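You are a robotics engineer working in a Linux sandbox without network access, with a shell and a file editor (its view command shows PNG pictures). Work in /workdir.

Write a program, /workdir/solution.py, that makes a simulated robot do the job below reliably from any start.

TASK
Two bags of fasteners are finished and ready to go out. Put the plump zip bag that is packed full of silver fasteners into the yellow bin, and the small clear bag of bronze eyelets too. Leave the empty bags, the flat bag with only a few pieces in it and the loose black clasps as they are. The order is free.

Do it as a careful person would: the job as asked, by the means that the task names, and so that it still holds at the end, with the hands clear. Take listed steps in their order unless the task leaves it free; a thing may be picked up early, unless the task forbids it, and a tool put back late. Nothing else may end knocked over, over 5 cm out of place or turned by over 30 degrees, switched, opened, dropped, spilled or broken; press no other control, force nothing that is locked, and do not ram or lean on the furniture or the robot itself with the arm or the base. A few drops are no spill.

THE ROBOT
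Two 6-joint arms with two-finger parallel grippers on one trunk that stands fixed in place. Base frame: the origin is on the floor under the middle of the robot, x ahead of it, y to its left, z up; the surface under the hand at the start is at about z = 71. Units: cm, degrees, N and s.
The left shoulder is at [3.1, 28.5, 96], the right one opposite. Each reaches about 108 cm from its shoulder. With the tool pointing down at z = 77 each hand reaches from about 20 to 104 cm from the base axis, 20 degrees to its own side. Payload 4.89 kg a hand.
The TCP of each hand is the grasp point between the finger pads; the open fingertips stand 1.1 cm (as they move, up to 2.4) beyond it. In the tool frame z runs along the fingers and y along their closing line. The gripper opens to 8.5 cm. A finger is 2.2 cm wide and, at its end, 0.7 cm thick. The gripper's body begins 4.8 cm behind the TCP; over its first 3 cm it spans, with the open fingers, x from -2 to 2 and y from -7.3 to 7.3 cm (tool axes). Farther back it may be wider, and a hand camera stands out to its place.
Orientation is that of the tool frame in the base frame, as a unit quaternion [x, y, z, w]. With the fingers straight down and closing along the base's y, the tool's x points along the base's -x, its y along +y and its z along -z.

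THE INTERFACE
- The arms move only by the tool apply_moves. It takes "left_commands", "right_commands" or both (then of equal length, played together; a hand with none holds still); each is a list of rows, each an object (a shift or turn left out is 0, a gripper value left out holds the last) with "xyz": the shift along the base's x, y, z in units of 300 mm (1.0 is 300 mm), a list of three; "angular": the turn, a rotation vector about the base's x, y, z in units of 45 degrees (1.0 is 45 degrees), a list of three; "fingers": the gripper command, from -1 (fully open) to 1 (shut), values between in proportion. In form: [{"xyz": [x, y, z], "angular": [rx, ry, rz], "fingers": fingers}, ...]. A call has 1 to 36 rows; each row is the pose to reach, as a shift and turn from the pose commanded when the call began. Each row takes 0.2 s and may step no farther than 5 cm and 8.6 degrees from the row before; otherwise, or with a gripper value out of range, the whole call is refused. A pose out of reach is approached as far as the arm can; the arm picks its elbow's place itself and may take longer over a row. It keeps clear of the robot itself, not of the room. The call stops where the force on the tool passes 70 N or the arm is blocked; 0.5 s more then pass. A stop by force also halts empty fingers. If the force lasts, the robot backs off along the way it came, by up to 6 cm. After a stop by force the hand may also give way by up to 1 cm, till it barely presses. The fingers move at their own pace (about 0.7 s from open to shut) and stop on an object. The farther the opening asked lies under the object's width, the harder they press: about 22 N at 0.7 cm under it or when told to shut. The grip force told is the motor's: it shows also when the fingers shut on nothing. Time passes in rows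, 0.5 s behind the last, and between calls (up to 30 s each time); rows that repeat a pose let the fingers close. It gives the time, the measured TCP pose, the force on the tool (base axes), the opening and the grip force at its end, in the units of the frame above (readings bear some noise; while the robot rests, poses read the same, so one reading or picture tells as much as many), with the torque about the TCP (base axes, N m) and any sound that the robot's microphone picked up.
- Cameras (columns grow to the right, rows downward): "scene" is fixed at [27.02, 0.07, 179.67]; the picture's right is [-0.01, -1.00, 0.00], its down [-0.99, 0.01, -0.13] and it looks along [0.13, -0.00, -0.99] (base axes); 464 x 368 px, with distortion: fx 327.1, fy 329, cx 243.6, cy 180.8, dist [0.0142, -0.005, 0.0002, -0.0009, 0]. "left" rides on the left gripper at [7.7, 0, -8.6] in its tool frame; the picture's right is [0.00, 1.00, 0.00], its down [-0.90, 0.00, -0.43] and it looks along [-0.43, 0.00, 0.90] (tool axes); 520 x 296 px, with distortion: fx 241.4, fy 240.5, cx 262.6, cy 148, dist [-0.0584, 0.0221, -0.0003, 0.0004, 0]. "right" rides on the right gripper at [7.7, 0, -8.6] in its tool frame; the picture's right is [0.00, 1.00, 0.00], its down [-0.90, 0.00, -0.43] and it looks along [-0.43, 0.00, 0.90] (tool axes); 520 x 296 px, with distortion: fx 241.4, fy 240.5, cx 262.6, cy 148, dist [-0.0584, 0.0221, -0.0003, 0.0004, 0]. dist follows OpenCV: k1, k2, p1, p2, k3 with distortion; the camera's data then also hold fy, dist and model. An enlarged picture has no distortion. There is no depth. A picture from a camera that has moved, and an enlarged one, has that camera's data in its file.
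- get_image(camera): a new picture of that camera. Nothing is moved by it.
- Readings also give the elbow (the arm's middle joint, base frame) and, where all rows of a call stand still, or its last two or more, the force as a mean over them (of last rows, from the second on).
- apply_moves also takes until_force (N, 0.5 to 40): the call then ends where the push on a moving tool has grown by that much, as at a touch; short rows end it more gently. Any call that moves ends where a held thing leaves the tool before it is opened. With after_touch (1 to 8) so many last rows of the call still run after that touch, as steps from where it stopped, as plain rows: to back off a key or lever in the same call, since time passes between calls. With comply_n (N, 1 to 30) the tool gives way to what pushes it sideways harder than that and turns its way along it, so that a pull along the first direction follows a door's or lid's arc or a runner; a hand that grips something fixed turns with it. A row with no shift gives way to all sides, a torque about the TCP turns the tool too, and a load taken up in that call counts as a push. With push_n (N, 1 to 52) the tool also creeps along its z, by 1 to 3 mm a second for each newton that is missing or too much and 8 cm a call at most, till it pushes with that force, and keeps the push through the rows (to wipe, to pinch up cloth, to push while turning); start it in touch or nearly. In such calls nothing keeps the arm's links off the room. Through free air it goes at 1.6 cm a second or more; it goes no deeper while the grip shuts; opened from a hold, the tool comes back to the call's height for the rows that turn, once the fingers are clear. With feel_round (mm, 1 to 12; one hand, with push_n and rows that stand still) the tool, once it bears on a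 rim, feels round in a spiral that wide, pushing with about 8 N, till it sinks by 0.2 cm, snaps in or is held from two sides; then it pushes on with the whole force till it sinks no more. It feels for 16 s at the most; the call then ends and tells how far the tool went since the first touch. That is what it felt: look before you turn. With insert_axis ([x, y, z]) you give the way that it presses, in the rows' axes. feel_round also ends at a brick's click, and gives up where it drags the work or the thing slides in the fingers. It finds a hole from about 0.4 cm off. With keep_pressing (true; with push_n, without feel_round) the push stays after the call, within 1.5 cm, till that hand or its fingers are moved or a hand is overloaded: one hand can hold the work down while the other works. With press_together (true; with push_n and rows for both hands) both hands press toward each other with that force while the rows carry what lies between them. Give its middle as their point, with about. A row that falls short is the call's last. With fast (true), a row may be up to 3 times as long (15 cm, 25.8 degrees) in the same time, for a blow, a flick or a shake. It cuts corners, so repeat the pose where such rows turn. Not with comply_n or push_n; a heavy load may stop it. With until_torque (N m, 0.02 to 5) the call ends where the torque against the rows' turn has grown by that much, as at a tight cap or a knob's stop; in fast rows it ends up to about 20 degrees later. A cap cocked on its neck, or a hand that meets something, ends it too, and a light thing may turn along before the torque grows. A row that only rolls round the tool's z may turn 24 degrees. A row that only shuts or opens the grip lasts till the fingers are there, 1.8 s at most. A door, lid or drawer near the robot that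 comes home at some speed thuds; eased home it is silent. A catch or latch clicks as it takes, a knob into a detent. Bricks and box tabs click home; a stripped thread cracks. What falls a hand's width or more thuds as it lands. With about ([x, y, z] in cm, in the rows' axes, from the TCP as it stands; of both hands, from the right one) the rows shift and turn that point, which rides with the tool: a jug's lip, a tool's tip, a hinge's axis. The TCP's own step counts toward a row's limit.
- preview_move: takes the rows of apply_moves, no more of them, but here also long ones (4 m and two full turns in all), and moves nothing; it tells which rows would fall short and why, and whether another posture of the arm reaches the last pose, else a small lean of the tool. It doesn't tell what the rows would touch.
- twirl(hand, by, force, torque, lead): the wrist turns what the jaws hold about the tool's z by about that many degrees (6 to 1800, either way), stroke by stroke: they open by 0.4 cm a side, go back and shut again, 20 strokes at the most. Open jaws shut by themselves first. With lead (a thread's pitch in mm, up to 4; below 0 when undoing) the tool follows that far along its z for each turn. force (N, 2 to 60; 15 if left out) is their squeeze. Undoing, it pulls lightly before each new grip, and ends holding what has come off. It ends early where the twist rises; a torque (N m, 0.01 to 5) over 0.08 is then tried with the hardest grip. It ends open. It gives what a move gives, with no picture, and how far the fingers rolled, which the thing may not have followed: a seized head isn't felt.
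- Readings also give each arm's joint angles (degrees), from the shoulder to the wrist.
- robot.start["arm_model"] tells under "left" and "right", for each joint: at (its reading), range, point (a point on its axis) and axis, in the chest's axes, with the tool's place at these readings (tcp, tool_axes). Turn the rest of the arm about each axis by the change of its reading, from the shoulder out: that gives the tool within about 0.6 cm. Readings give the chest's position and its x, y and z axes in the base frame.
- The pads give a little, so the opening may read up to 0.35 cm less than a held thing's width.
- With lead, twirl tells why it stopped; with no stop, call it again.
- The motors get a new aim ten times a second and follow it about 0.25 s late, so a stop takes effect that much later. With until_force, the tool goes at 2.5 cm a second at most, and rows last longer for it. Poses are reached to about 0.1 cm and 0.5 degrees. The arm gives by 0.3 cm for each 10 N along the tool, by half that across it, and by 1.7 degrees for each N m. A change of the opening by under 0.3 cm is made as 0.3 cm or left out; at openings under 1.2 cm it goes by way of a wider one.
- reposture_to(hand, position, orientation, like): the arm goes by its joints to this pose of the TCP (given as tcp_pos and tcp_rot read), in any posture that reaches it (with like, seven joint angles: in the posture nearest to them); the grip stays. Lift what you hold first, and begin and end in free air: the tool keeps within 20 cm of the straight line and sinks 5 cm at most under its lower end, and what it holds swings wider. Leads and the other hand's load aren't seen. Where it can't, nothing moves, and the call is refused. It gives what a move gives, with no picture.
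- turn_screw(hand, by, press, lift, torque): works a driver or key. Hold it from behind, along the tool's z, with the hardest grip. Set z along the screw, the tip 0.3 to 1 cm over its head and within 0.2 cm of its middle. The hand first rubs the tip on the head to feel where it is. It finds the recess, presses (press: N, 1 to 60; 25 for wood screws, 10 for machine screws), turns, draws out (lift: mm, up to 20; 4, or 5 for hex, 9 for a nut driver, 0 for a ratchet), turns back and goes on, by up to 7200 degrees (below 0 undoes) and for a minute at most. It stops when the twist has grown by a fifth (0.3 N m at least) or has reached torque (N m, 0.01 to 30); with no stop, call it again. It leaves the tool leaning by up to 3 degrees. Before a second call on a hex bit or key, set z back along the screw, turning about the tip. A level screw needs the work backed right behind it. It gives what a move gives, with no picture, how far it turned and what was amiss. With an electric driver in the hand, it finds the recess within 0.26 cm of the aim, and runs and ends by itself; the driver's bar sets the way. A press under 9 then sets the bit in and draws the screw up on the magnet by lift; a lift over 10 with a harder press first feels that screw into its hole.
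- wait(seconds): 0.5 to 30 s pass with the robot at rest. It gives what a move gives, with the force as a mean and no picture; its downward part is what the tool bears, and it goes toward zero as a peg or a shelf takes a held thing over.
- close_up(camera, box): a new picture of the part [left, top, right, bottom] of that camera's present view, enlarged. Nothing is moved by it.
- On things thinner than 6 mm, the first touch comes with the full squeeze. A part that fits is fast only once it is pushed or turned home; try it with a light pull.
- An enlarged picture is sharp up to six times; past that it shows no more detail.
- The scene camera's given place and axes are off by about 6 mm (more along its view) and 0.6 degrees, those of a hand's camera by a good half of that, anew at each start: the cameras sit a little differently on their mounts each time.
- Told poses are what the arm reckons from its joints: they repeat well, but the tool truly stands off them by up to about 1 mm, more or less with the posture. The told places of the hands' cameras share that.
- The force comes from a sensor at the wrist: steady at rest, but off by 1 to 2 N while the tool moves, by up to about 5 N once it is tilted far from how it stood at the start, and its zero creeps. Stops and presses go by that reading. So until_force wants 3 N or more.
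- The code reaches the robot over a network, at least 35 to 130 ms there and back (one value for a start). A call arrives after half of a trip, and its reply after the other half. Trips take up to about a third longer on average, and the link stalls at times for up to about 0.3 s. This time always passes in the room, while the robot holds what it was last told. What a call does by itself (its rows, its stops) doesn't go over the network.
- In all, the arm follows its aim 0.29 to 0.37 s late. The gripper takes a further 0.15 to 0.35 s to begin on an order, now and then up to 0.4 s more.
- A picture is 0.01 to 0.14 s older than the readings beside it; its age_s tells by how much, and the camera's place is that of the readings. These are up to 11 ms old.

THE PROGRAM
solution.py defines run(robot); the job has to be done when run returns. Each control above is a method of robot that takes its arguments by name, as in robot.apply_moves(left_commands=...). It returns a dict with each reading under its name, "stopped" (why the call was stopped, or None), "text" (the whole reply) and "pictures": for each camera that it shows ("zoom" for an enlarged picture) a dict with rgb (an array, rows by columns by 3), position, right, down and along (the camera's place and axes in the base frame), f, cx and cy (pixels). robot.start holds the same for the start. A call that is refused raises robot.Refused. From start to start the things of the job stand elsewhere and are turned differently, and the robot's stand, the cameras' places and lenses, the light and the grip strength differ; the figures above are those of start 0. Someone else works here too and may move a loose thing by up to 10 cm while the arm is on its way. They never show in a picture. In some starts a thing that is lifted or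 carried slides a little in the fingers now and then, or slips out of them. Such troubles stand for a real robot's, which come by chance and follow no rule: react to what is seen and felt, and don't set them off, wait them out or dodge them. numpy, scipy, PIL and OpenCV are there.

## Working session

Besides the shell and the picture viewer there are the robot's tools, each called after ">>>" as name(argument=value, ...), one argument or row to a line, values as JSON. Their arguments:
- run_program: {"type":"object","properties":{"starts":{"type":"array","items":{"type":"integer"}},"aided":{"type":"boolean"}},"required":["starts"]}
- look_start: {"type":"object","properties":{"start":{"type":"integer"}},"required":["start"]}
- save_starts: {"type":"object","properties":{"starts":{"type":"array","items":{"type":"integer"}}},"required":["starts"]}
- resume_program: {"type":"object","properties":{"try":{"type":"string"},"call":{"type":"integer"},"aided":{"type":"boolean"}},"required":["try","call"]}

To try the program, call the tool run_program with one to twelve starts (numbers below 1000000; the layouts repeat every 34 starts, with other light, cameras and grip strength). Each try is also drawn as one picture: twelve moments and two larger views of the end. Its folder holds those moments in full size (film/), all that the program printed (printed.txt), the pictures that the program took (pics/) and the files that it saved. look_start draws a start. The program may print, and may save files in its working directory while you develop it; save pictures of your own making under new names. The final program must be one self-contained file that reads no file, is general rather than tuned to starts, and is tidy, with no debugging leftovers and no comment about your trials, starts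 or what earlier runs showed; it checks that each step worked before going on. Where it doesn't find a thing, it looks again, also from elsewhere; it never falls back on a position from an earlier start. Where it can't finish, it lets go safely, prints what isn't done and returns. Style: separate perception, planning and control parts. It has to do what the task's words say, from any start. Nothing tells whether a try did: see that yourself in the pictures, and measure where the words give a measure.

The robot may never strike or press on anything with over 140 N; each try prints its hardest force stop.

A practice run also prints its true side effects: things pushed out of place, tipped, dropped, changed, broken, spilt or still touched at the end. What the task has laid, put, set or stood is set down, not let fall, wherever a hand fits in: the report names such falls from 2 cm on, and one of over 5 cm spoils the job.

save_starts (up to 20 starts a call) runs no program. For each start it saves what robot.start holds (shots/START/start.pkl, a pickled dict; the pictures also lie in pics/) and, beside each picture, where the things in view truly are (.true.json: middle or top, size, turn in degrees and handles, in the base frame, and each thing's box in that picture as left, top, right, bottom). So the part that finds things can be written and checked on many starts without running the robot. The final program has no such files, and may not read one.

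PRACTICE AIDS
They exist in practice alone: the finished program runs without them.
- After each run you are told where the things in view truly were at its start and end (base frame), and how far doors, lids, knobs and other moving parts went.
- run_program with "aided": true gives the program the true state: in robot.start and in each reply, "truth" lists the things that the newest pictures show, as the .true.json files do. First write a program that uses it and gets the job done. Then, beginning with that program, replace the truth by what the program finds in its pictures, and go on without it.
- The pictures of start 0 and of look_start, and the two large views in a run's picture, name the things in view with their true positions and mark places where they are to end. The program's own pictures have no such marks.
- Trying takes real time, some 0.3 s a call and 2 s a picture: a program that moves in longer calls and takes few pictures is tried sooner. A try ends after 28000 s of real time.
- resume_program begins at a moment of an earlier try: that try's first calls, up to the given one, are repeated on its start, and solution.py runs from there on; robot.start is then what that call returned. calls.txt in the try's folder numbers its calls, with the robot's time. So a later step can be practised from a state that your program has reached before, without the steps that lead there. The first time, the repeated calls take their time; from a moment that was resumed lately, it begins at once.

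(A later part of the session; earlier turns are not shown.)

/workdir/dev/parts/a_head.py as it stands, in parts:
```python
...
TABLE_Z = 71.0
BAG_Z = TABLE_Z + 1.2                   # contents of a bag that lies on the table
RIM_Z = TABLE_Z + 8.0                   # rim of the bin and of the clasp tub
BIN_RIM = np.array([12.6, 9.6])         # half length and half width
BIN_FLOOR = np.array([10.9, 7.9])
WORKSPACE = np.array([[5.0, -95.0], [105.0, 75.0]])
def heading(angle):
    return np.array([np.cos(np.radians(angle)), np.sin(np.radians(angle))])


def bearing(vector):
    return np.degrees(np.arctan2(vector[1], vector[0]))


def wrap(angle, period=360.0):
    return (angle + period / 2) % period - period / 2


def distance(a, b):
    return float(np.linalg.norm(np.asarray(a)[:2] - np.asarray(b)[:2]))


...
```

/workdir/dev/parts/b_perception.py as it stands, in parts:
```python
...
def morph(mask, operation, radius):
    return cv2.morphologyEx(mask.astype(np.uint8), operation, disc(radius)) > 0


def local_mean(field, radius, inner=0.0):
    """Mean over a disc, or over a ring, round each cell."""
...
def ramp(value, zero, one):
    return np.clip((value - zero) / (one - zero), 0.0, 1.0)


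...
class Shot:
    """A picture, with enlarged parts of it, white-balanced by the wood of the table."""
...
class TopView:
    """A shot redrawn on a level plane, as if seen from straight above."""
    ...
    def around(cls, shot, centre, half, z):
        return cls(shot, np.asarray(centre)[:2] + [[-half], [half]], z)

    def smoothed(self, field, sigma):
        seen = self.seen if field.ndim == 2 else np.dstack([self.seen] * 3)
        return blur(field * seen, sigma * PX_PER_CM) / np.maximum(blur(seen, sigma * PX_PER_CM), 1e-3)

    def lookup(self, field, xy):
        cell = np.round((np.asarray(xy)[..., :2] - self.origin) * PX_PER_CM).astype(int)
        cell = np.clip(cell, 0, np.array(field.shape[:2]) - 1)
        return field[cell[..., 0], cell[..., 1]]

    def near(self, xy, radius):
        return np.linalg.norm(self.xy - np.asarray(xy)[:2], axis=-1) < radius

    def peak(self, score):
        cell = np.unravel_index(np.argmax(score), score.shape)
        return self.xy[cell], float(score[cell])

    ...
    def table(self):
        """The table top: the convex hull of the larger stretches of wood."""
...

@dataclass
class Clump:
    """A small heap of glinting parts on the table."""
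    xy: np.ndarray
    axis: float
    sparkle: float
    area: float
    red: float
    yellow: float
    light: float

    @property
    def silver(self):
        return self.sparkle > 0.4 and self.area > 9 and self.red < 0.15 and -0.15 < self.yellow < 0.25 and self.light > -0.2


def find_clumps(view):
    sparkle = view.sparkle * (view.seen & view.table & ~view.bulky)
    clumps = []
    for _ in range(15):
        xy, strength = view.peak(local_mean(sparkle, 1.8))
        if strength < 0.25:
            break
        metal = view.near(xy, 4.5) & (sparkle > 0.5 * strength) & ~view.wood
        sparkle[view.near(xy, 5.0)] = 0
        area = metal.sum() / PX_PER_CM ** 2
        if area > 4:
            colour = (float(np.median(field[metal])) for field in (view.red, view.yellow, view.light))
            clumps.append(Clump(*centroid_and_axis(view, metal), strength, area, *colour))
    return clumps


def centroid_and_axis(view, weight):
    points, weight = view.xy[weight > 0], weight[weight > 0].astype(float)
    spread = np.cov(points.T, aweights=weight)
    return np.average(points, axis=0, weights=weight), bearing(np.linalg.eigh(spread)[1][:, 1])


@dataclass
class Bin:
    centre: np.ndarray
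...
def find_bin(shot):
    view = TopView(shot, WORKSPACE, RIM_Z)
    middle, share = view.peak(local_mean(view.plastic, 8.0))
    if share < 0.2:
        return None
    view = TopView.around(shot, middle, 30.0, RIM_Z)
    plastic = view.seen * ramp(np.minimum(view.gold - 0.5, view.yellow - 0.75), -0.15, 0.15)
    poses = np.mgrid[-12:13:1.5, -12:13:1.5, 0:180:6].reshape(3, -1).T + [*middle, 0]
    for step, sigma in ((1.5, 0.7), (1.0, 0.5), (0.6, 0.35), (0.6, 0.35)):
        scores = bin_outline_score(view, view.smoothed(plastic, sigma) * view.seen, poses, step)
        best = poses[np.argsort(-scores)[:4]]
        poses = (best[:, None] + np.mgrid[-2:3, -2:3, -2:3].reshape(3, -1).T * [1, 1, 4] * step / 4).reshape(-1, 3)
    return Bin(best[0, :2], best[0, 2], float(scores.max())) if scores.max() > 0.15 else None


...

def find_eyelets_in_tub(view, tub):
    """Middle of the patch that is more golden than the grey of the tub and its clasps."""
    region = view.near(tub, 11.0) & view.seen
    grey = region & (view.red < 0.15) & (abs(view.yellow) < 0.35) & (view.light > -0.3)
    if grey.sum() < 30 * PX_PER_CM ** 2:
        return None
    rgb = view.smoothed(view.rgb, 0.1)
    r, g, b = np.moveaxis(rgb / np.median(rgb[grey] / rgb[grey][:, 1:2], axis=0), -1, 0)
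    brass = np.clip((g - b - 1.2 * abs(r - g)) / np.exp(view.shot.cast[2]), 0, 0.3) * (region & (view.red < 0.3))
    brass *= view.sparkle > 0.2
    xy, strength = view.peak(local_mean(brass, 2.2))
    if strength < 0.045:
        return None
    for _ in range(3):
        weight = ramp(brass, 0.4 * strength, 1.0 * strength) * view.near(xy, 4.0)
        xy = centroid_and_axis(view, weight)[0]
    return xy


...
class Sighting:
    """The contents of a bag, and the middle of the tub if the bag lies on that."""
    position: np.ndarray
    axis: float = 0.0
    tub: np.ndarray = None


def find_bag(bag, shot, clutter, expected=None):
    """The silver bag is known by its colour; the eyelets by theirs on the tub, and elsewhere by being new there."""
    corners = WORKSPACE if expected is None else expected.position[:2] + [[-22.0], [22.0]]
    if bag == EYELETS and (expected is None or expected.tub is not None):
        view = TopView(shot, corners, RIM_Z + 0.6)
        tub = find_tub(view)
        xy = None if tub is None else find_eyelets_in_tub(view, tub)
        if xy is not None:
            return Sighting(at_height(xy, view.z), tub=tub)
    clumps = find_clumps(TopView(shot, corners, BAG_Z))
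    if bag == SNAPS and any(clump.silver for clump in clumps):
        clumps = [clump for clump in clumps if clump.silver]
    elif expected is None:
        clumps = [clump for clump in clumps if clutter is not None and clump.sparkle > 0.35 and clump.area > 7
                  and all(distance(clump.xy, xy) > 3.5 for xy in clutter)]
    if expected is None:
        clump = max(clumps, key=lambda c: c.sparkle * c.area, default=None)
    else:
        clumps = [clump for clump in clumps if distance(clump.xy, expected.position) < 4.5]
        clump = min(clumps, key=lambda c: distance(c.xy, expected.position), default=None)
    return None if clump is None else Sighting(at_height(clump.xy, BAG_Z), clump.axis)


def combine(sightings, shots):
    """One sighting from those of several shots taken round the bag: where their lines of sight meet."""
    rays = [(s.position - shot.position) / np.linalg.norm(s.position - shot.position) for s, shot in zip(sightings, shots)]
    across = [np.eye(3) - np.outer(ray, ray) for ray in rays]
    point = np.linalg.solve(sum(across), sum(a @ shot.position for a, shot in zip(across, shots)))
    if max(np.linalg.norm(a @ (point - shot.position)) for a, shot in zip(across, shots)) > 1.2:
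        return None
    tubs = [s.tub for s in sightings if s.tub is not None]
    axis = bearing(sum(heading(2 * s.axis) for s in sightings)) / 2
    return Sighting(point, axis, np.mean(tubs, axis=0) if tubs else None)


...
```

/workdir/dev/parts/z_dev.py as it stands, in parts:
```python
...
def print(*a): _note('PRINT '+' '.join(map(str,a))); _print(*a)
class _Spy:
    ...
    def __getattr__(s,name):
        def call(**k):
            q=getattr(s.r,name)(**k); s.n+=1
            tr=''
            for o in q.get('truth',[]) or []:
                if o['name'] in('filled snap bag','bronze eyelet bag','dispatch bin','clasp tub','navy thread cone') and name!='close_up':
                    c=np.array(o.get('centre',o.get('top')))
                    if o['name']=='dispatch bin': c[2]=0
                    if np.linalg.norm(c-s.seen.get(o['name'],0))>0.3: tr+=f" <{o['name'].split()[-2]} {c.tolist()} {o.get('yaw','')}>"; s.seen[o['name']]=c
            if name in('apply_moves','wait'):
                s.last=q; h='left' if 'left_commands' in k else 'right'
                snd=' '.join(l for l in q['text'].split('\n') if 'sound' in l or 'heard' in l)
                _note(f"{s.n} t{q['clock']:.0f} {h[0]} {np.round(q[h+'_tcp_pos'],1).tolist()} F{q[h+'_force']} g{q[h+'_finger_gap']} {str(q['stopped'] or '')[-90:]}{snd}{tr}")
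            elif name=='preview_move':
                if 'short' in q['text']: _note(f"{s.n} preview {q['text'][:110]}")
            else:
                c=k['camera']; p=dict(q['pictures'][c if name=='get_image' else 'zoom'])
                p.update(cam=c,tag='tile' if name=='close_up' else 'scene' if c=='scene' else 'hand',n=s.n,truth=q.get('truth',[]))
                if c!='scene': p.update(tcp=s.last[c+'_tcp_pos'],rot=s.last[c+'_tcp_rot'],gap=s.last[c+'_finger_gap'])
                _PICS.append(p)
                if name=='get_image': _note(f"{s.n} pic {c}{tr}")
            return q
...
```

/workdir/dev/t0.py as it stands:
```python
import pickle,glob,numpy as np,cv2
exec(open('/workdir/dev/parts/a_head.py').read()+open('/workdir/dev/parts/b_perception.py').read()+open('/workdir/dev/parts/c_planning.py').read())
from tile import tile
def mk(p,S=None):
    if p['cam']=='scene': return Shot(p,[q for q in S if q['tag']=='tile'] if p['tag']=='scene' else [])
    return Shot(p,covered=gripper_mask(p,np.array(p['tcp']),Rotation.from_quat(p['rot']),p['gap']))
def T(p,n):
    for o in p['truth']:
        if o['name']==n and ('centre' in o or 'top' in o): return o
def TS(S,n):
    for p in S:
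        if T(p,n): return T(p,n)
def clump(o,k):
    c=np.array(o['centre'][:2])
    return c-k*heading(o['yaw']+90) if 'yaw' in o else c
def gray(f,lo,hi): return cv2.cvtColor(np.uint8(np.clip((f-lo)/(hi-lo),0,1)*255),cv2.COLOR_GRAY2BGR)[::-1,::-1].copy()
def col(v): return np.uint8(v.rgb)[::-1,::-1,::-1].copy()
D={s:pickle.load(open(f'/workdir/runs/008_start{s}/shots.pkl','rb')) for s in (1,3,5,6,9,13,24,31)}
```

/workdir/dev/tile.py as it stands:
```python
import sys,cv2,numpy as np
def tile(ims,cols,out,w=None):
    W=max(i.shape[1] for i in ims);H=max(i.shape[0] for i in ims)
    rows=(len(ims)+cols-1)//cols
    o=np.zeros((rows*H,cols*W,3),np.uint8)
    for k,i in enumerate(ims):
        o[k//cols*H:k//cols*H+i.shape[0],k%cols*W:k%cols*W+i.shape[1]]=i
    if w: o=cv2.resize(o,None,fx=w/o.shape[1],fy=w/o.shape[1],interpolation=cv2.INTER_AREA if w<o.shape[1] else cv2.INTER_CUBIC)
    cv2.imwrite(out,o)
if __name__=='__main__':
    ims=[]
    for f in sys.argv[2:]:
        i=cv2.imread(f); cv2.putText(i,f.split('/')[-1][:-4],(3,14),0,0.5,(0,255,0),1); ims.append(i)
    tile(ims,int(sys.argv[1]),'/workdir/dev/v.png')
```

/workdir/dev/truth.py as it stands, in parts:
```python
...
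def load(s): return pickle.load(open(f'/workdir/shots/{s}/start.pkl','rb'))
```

View /workdir/dev/v.png

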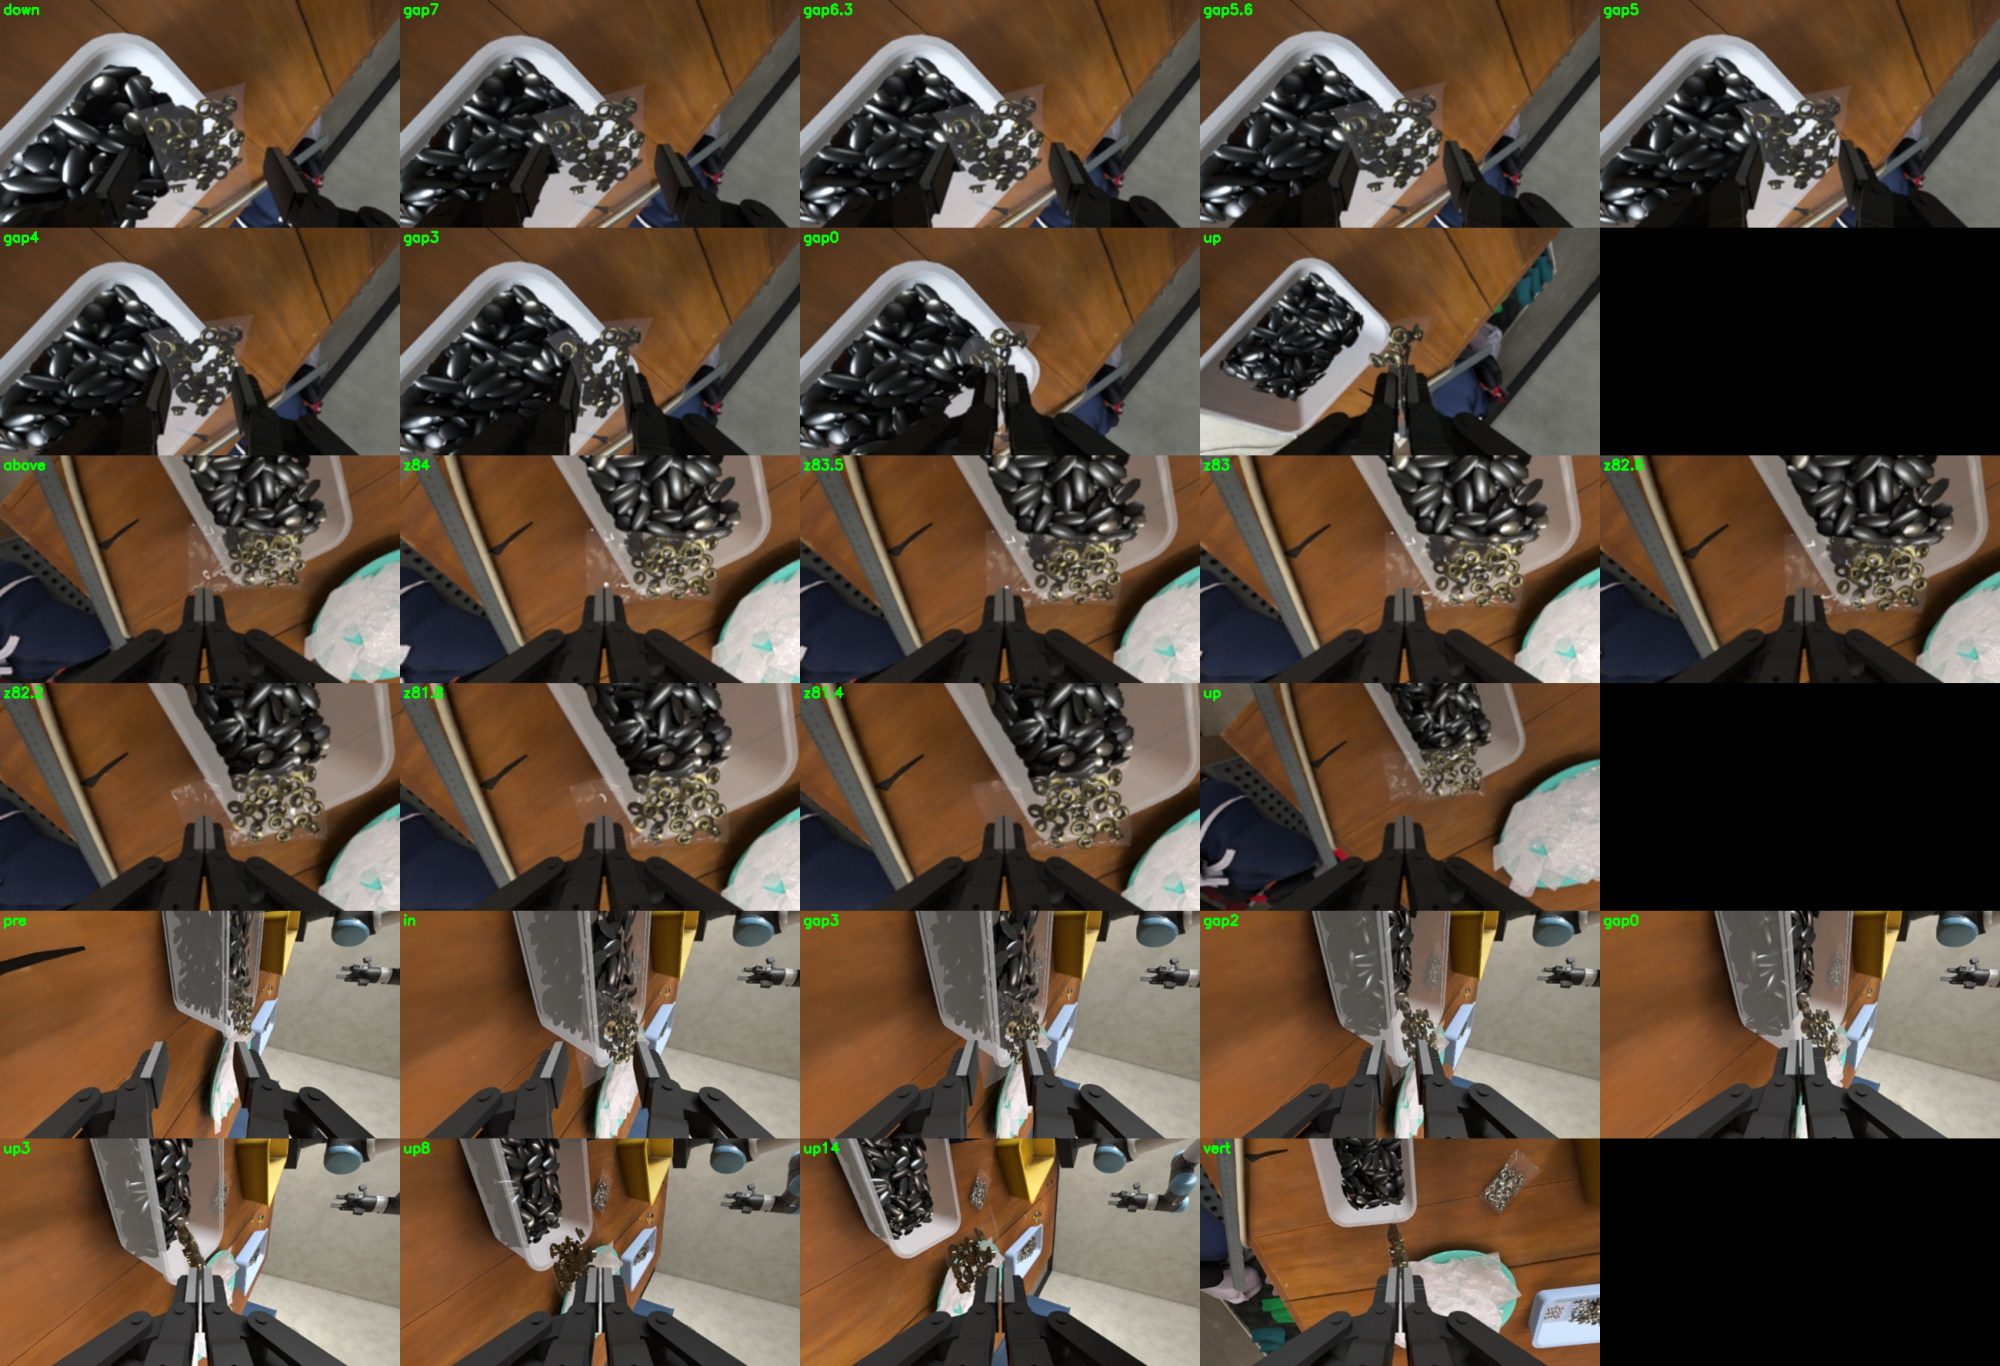

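```bash
cd /workdir/dev; python3 - <<'E'
p='parts/a_head.py'; s=open(p).read()
i=s.index('BIN_RIM ='); j=s.index('WORKSPACE')
s=s[:i]+'''BIN_RIM, BIN_FLOOR = np.array([12.6, 9.6]), np.array([10.9, 7.9])       # half length, half width
TUB_RIM, TUB_FLOOR = np.array([8.3, 5.6]), np.array([7.0, 4.3])
'''+s[j:]
open(p,'w').write(s)
p='parts/b_perception.py'; s=open(p).read()
i=s.index('@dataclass\nclass Bin'); j=s.index('def find_eyelets_in_tub')
s=s[:i]+'''@dataclass
class Box:
    """An open container that stands on the table."""
    centre: np.ndarray
    yaw: float
    rim: np.ndarray
    floor: np.ndarray
    quality: float = 0.0

    @property
    def axes(self):
        return np.array([heading(self.yaw), heading(self.yaw + 90)])

    def inside_by(self, xy):
        """How far points lie within the walls; negative outside."""
        return (self.floor - abs((np.asarray(xy)[..., :2] - self.centre) @ self.axes.T)).min(axis=-1)

    def nearest_corner(self, xy):
        """The rim's corner next to a point, and the outward direction of its diagonal."""
        signs = np.where(self.axes @ (xy[:2] - self.centre) < 0, -1, 1)
        return self.centre + (signs * self.rim) @ self.axes, bearing(signs @ self.axes)


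def outline_score(view, material, rim, floor, poses, step):
    """For poses (x, y, yaw) of a box: how much of its silhouette has the material just inside and none outside."""
    camera = view.shot.position
    shrink = (camera[2] - RIM_Z) / (camera[2] - TABLE_Z)
    centre, axes = poses[:, :2], [heading(poses[:, 2]).T, heading(poses[:, 2] + 90).T]
    fits = []
    for k in (0, 1):
        along = np.linspace(-1, 1, 2 * int(rim[1 - k])) * (rim[1 - k] - 1.5)
        for outward in (axes[k], -axes[k]):
            foot = shrink * (floor[k] + 0.2) + (1 - shrink) * ((camera[:2] - centre) * outward).sum(axis=1)
            middle = centre + outward * np.maximum(rim[k], foot)[:, None]
            edge = middle[:, None] + along[None, :, None] * axes[1 - k][:, None]
            inner, outer = edge - step * outward[:, None], edge + step * outward[:, None]
            fit = view.lookup(material, inner) - view.lookup(material, outer) - 0.5 * view.lookup(view.wood, inner)
            fits.append(fit * view.lookup(view.seen, inner) * view.lookup(view.seen, outer))
    return np.hstack(fits).mean(axis=1)


def fit_box(view, material, rim, floor, middle, search):
    """Coarse to fine search for a box whose centre is within the search distance of the middle."""
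    poses = np.mgrid[-search:search + 1:1.5, -search:search + 1:1.5, 0:180:6].reshape(3, -1).T + [*middle, 0]
    for step in (1.5, 1.0, 0.6, 0.5):
        scores = outline_score(view, view.smoothed(material, step / 2) * view.seen, rim, floor, poses, step)
        best = poses[np.argsort(-scores)[:4]]
        poses = (best[:, None] + np.mgrid[-2:3, -2:3, -2:3].reshape(3, -1).T * [1, 1, 4] * step / 4).reshape(-1, 3)
    return Box(best[0, :2], best[0, 2], rim, floor, float(scores.max())) if scores.max() > 0.13 else None


def find_bin(shot):
    view = TopView(shot, WORKSPACE, RIM_Z)
    middle, share = view.peak(local_mean(view.plastic, 8.0))
    if share < 0.2:
        return None
    view = TopView.around(shot, middle, 30.0, RIM_Z)
    return fit_box(view, ramp(np.minimum(view.gold - 0.5, view.yellow - 0.75), -0.15, 0.15), BIN_RIM, BIN_FLOOR, middle, 12)


def find_tub(view):
    """The tub is known by a glinting black heap with white, and not the tray's blue, round it."""
    grey = view.seen & (abs(view.red) < 0.15) & (view.yellow > -0.16) & (view.yellow < 0.3)
    white = grey & (view.light > 0.45)
    black = view.seen & ~view.wood & ~view.plastic & (view.light < -0.25)
    blue = view.seen & (view.yellow < -0.13) & (view.light > 0.45)
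    score = np.minimum.reduce([local_mean(black, 4.0) / 0.5, local_mean(view.sparkle, 4.0) / 0.6,
                               (local_mean(white, 8.5, 4.5) - local_mean(blue, 8.5, 4.5)) / 0.25])
    middle, strength = view.peak(score * view.table)
    return fit_box(view, ramp(view.red, 0.3, 0.1), TUB_RIM, TUB_FLOOR, middle, 6) if strength > 0.5 else None


'''+s[j:]
s=s.replace("region = view.near(tub, 11.0) & view.seen","region = view.seen & (tub.inside_by(view.xy) > -5)")
s=s.replace('''    """The contents of a bag, and the middle of the tub if the bag lies on that."""''','''    """The contents of a bag, and the tub if the bag lies on that."""''').replace("    tub: np.ndarray = None","    tub: Box = None")
s=s.replace("view = TopView(shot, corners, RIM_Z + 0.6)","view = TopView(shot, corners, RIM_Z)")
s=s.replace('''    axis = bearing(sum(heading(2 * s.axis) for s in sightings)) / 2
    return Sighting(point, axis, np.mean(tubs, axis=0) if tubs else None)
''','''    tub = None
    if tubs:
        tub = Box(np.mean([t.centre for t in tubs], axis=0), mean_axis([t.yaw for t in tubs]), TUB_RIM, TUB_FLOOR)
    return Sighting(point, mean_axis([s.axis for s in sightings]), tub)
''')
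s=s.replace('''def combine(''','''def mean_axis(angles):
    return bearing(heading(2 * np.array(angles)).sum(axis=1)) / 2


def combine(''')
open(p,'w').write(s)
E
cat >> t0.py <<'E'
def loadrun(d):
    S=pickle.load(open(d+'/shots.pkl','rb')); out=[]
    for i,p in enumerate(S):
        if p['tag']=='scene':
            t=[]
            for q in S[i+1:i+10]:
                if q['tag']!='tile': break
                t.append(q)
            out.append((p,Shot(p,t)))
        elif p['tag']!='tile': out.append((p,mk(p)))
    return S,out
E
cat > v5.py <<'E'
from t0 import *
import t0
R=[loadrun(f'../runs/014_start{s}') for s in (100,107,109,112,119)]
for e in (0,0.3,0.6):
  t0.TUB_RIM[:]=[8.3+e,5.6+e]; E=[]
  for S,L in R:
    o=TS(S,'clasp tub'); c=np.array(o['centre']); F=[]
    for p,sh in L:
        if p['tag']=='hand' and p['tcp'][2]>95 and distance(p['tcp'],c)<10:
            b=find_tub(TopView.around(sh,p['tcp'],22,RIM_Z))
            F.append([*(b.centre-c[:2]),wrap(b.yaw-o['yaw']-90,180),b.quality])
    E+=F[:3]
    if e==.3: print(np.round(F[:3],2).tolist(),np.round(np.mean(F[:3],0),2))
  print(e,np.round(np.mean(E,0),2),np.round(np.std(E,0),2))
S,L=R[2]
for p,sh in L:
    o=T(p,'bronze eyelet bag')
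    if o and o['centre'][2]<74 and (p['tag']=='scene' or p['tcp'][2]>95):
        print(p['n'],p['tag'],[('EYE ' if distance(k.xy,o['centre'])<4 else '')+'%.2f %.0f %.2f %.2f %.2f'%(k.sparkle,k.area,k.red,k.yellow,k.light) for k in find_clumps(TopView(sh,WORKSPACE,BAG_Z))])
E
time python3 v5.py
```

```text
0 [0.23 0.27 2.04 0.51] [0.53 0.28 1.89 0.1 ]
[[0.17, -0.11, -0.4, 0.72], [0.39, 0.12, -0.4, 0.59], [0.21, 0.12, -1.1, 0.74]] [ 0.26  0.04 -0.63  0.68]
[[0.47, 0.24, 0.2, 0.61], [-0.01, 0.07, 0.8, 0.5], [-0.02, -0.35, 0.6, 0.6]] [ 0.14 -0.01  0.53  0.57]
[[-0.52, 0.11, -0.9, 0.73], [0.33, -0.09, 0.2, 0.61], [0.08, 0.66, -0.6, 0.85]] [-0.03  0.23 -0.43  0.73]
[[-0.15, -0.24, -0.4, 0.58], [0.7, 0.23, 1.1, 0.52], [-0.31, 0.41, 0.5, 0.62]] [0.08 0.13 0.4  0.57]
[[0.2, 0.5, 0.1, 0.78], [-0.1, 0.03, 1.2, 0.62], [0.34, -0.24, 0.4, 0.78]] [0.15 0.1  0.57 0.73]
0.3 [0.12 0.1  0.09 0.66] [0.3  0.27 0.68 0.1 ]
0.6 [ 0.03  0.02 -1.02  0.62] [0.3  0.28 0.82 0.1 ]
251 scene ['0.68 13 0.18 0.53 -0.03', 'EYE 0.68 27 0.10 0.23 0.08', '0.56 16 0.18 0.41 0.29', '0.51 11 0.10 0.09 0.12', '0.48 19 -0.09 -0.20 -0.65', '0.44 13 0.03 -0.02 0.48', '0.33 8 0.04 -0.01 0.60']
264 hand ['EYE 0.61 28 0.13 0.23 0.25', '0.45 15 0.12 0.09 0.36', '0.28 24 -0.15 -0.45 -0.89']
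266 hand ['EYE 0.65 28 0.11 0.26 0.31', '0.55 10 0.20 0.51 -0.01', '0.43 16 0.12 0.15 0.34', '0.39 16 0.20 0.51 0.40']
268 hand ['0.71 10 0.21 0.49 -0.01', 'EYE 0.61 27 0.12 0.18 0.35', '0.56 13 0.20 0.43 0.40']
295 scene ['0.67 12 0.18 0.53 -0.03', '0.56 17 0.18 0.42 0.29', 'EYE 0.54 15 0.11 0.22 -0.00', '0.51 11 0.11 0.09 0.11', '0.48 18 -0.08 -0.18 -0.67', '0.44 13 0.03 -0.01 0.49', '0.33 8 0.04 -0.01 0.60']
308 hand ['EYE 0.44 13 0.14 0.22 0.16', '0.35 5 0.09 0.07 0.42']
310 hand ['0.60 10 0.21 0.58 -0.13', 'EYE 0.52 15 0.12 0.23 0.16', '0.46 13 0.12 0.14 0.29', '0.43 15 0.20 0.67 0.33', '0.27 38 -0.16 -0.36 -0.71']
312 hand ['0.55 5 0.18 0.12 0.09', 'EYE 0.50 13 0.12 0.18 0.20', '0.45 10 0.11 0.06 0.34', '0.44 16 0.19 0.41 0.37']
343 scene ['0.68 12 0.18 0.52 -0.01', '0.57 16 0.18 0.41 0.29', '0.52 11 0.10 0.09 0.11', '0.48 19 -0.08 -0.20 -0.67', 'EYE 0.36 15 0.15 0.20 -0.04', '0.27 6 0.04 0.05 0.00', '0.26 7 0.05 -0.01 0.54']
357 scene ['0.39 18 -0.05 -0.19 -0.52', '0.37 11 0.19 0.46 0.21', '0.31 13 0.21 0.40 0.39', '0.31 13 0.14 0.12 0.44']
real	0m10.094s
user	0m8.990s
sys	0m1.400s
```

```bash
cd /workdir/dev; sed -i 's/np.array(\[8.3, 5.6\])/np.array([8.65, 5.95])/' parts/a_head.py; cat > v10.py <<'E'
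from t0 import *
import sys
dirs=sum([sorted(glob.glob('../runs/'+g)) for g in sys.argv[1:]],[])
rows=[]
for d in dirs:
    S,L=loadrun(d); last={}
    for p,sh in L:
        for n in('filled snap bag','bronze eyelet bag'):
            if T(p,n): last[n]=T(p,n)['centre']
        if p['tag']=='scene' and not sh.enlarged: continue
        if p['tag']!='scene' and (p['tcp'][2]<85 or p['gap']<4): continue
        v=TopView(sh,WORKSPACE,BAG_Z)
        for k in find_clumps(v):
            lab='-'
            for n,c in last.items():
                if c[2]<74 and distance(k.xy,c)<3.5: lab=n[0]
            if k.red<0.2 and -0.18<k.yellow<0.36 and k.light>-0.4 and k.area>6 or lab!='-':
                ring=float(v.lookup(local_mean(v.bulky&v.seen,6.0),k.xy))
                core=morph(~v.wood,cv2.MORPH_ERODE,0.4)&v.near(k.xy,3.5)
                hp=v.light-v.smoothed(v.light,.4)
                inner=float(np.mean(abs(hp[core]))) if core.sum()>20 else 0
                cell=np.int32((k.xy-v.origin)*6); crop=np.pad(np.uint8(v.rgb),((48,48),(48,48),(0,0)))[cell[0]:cell[0]+96,cell[1]:cell[1]+96,::-1]
                rows.append((lab,p['tag']=='scene',k.sparkle,k.area,k.red,k.yellow,k.light,ring,inner,core.sum()/36,crop))
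pickle.dump(rows,open('rows.pkl','wb'))
for lab in 'fb-':
  for sc in (True,False):
    X=np.array([r[2:10] for r in rows if r[0]==lab and r[1]==sc])
    if len(X): print(lab,sc,len(X),'\n  min',np.round(X.min(0),2).tolist(),'\n  med',np.round(np.median(X,0),2).tolist(),'\n  max',np.round(X.max(0),2).tolist())
F=sorted([r for r in rows if r[0]=='-'],key=lambda r:-r[2]*r[3])[:32]
ims=[]
for r in F:
    im=cv2.resize(r[-1],None,fx=2,fy=2); cv2.putText(im,'%d %.2f %.0f r%.2f i%.2f'%(r[1],r[2],r[3],r[7],r[8]),(2,14),0,.45,(0,255,0),1); ims.append(im)
tile(ims,8,'v.png')
E
time python3 v10.py '008_*' '012_*' '014_*'
```

```text
Traceback (most recent call last):
  File "/workdir/dev/v10.py", line 11, in <module>
    if p['tag']!='scene' and (p['tcp'][2]<85 or p['gap']<4): continue
                              ~^^^^^^^
KeyError: 'tcp'

real	0m2.967s
user	0m2.958s
sys	0m0.255s
```

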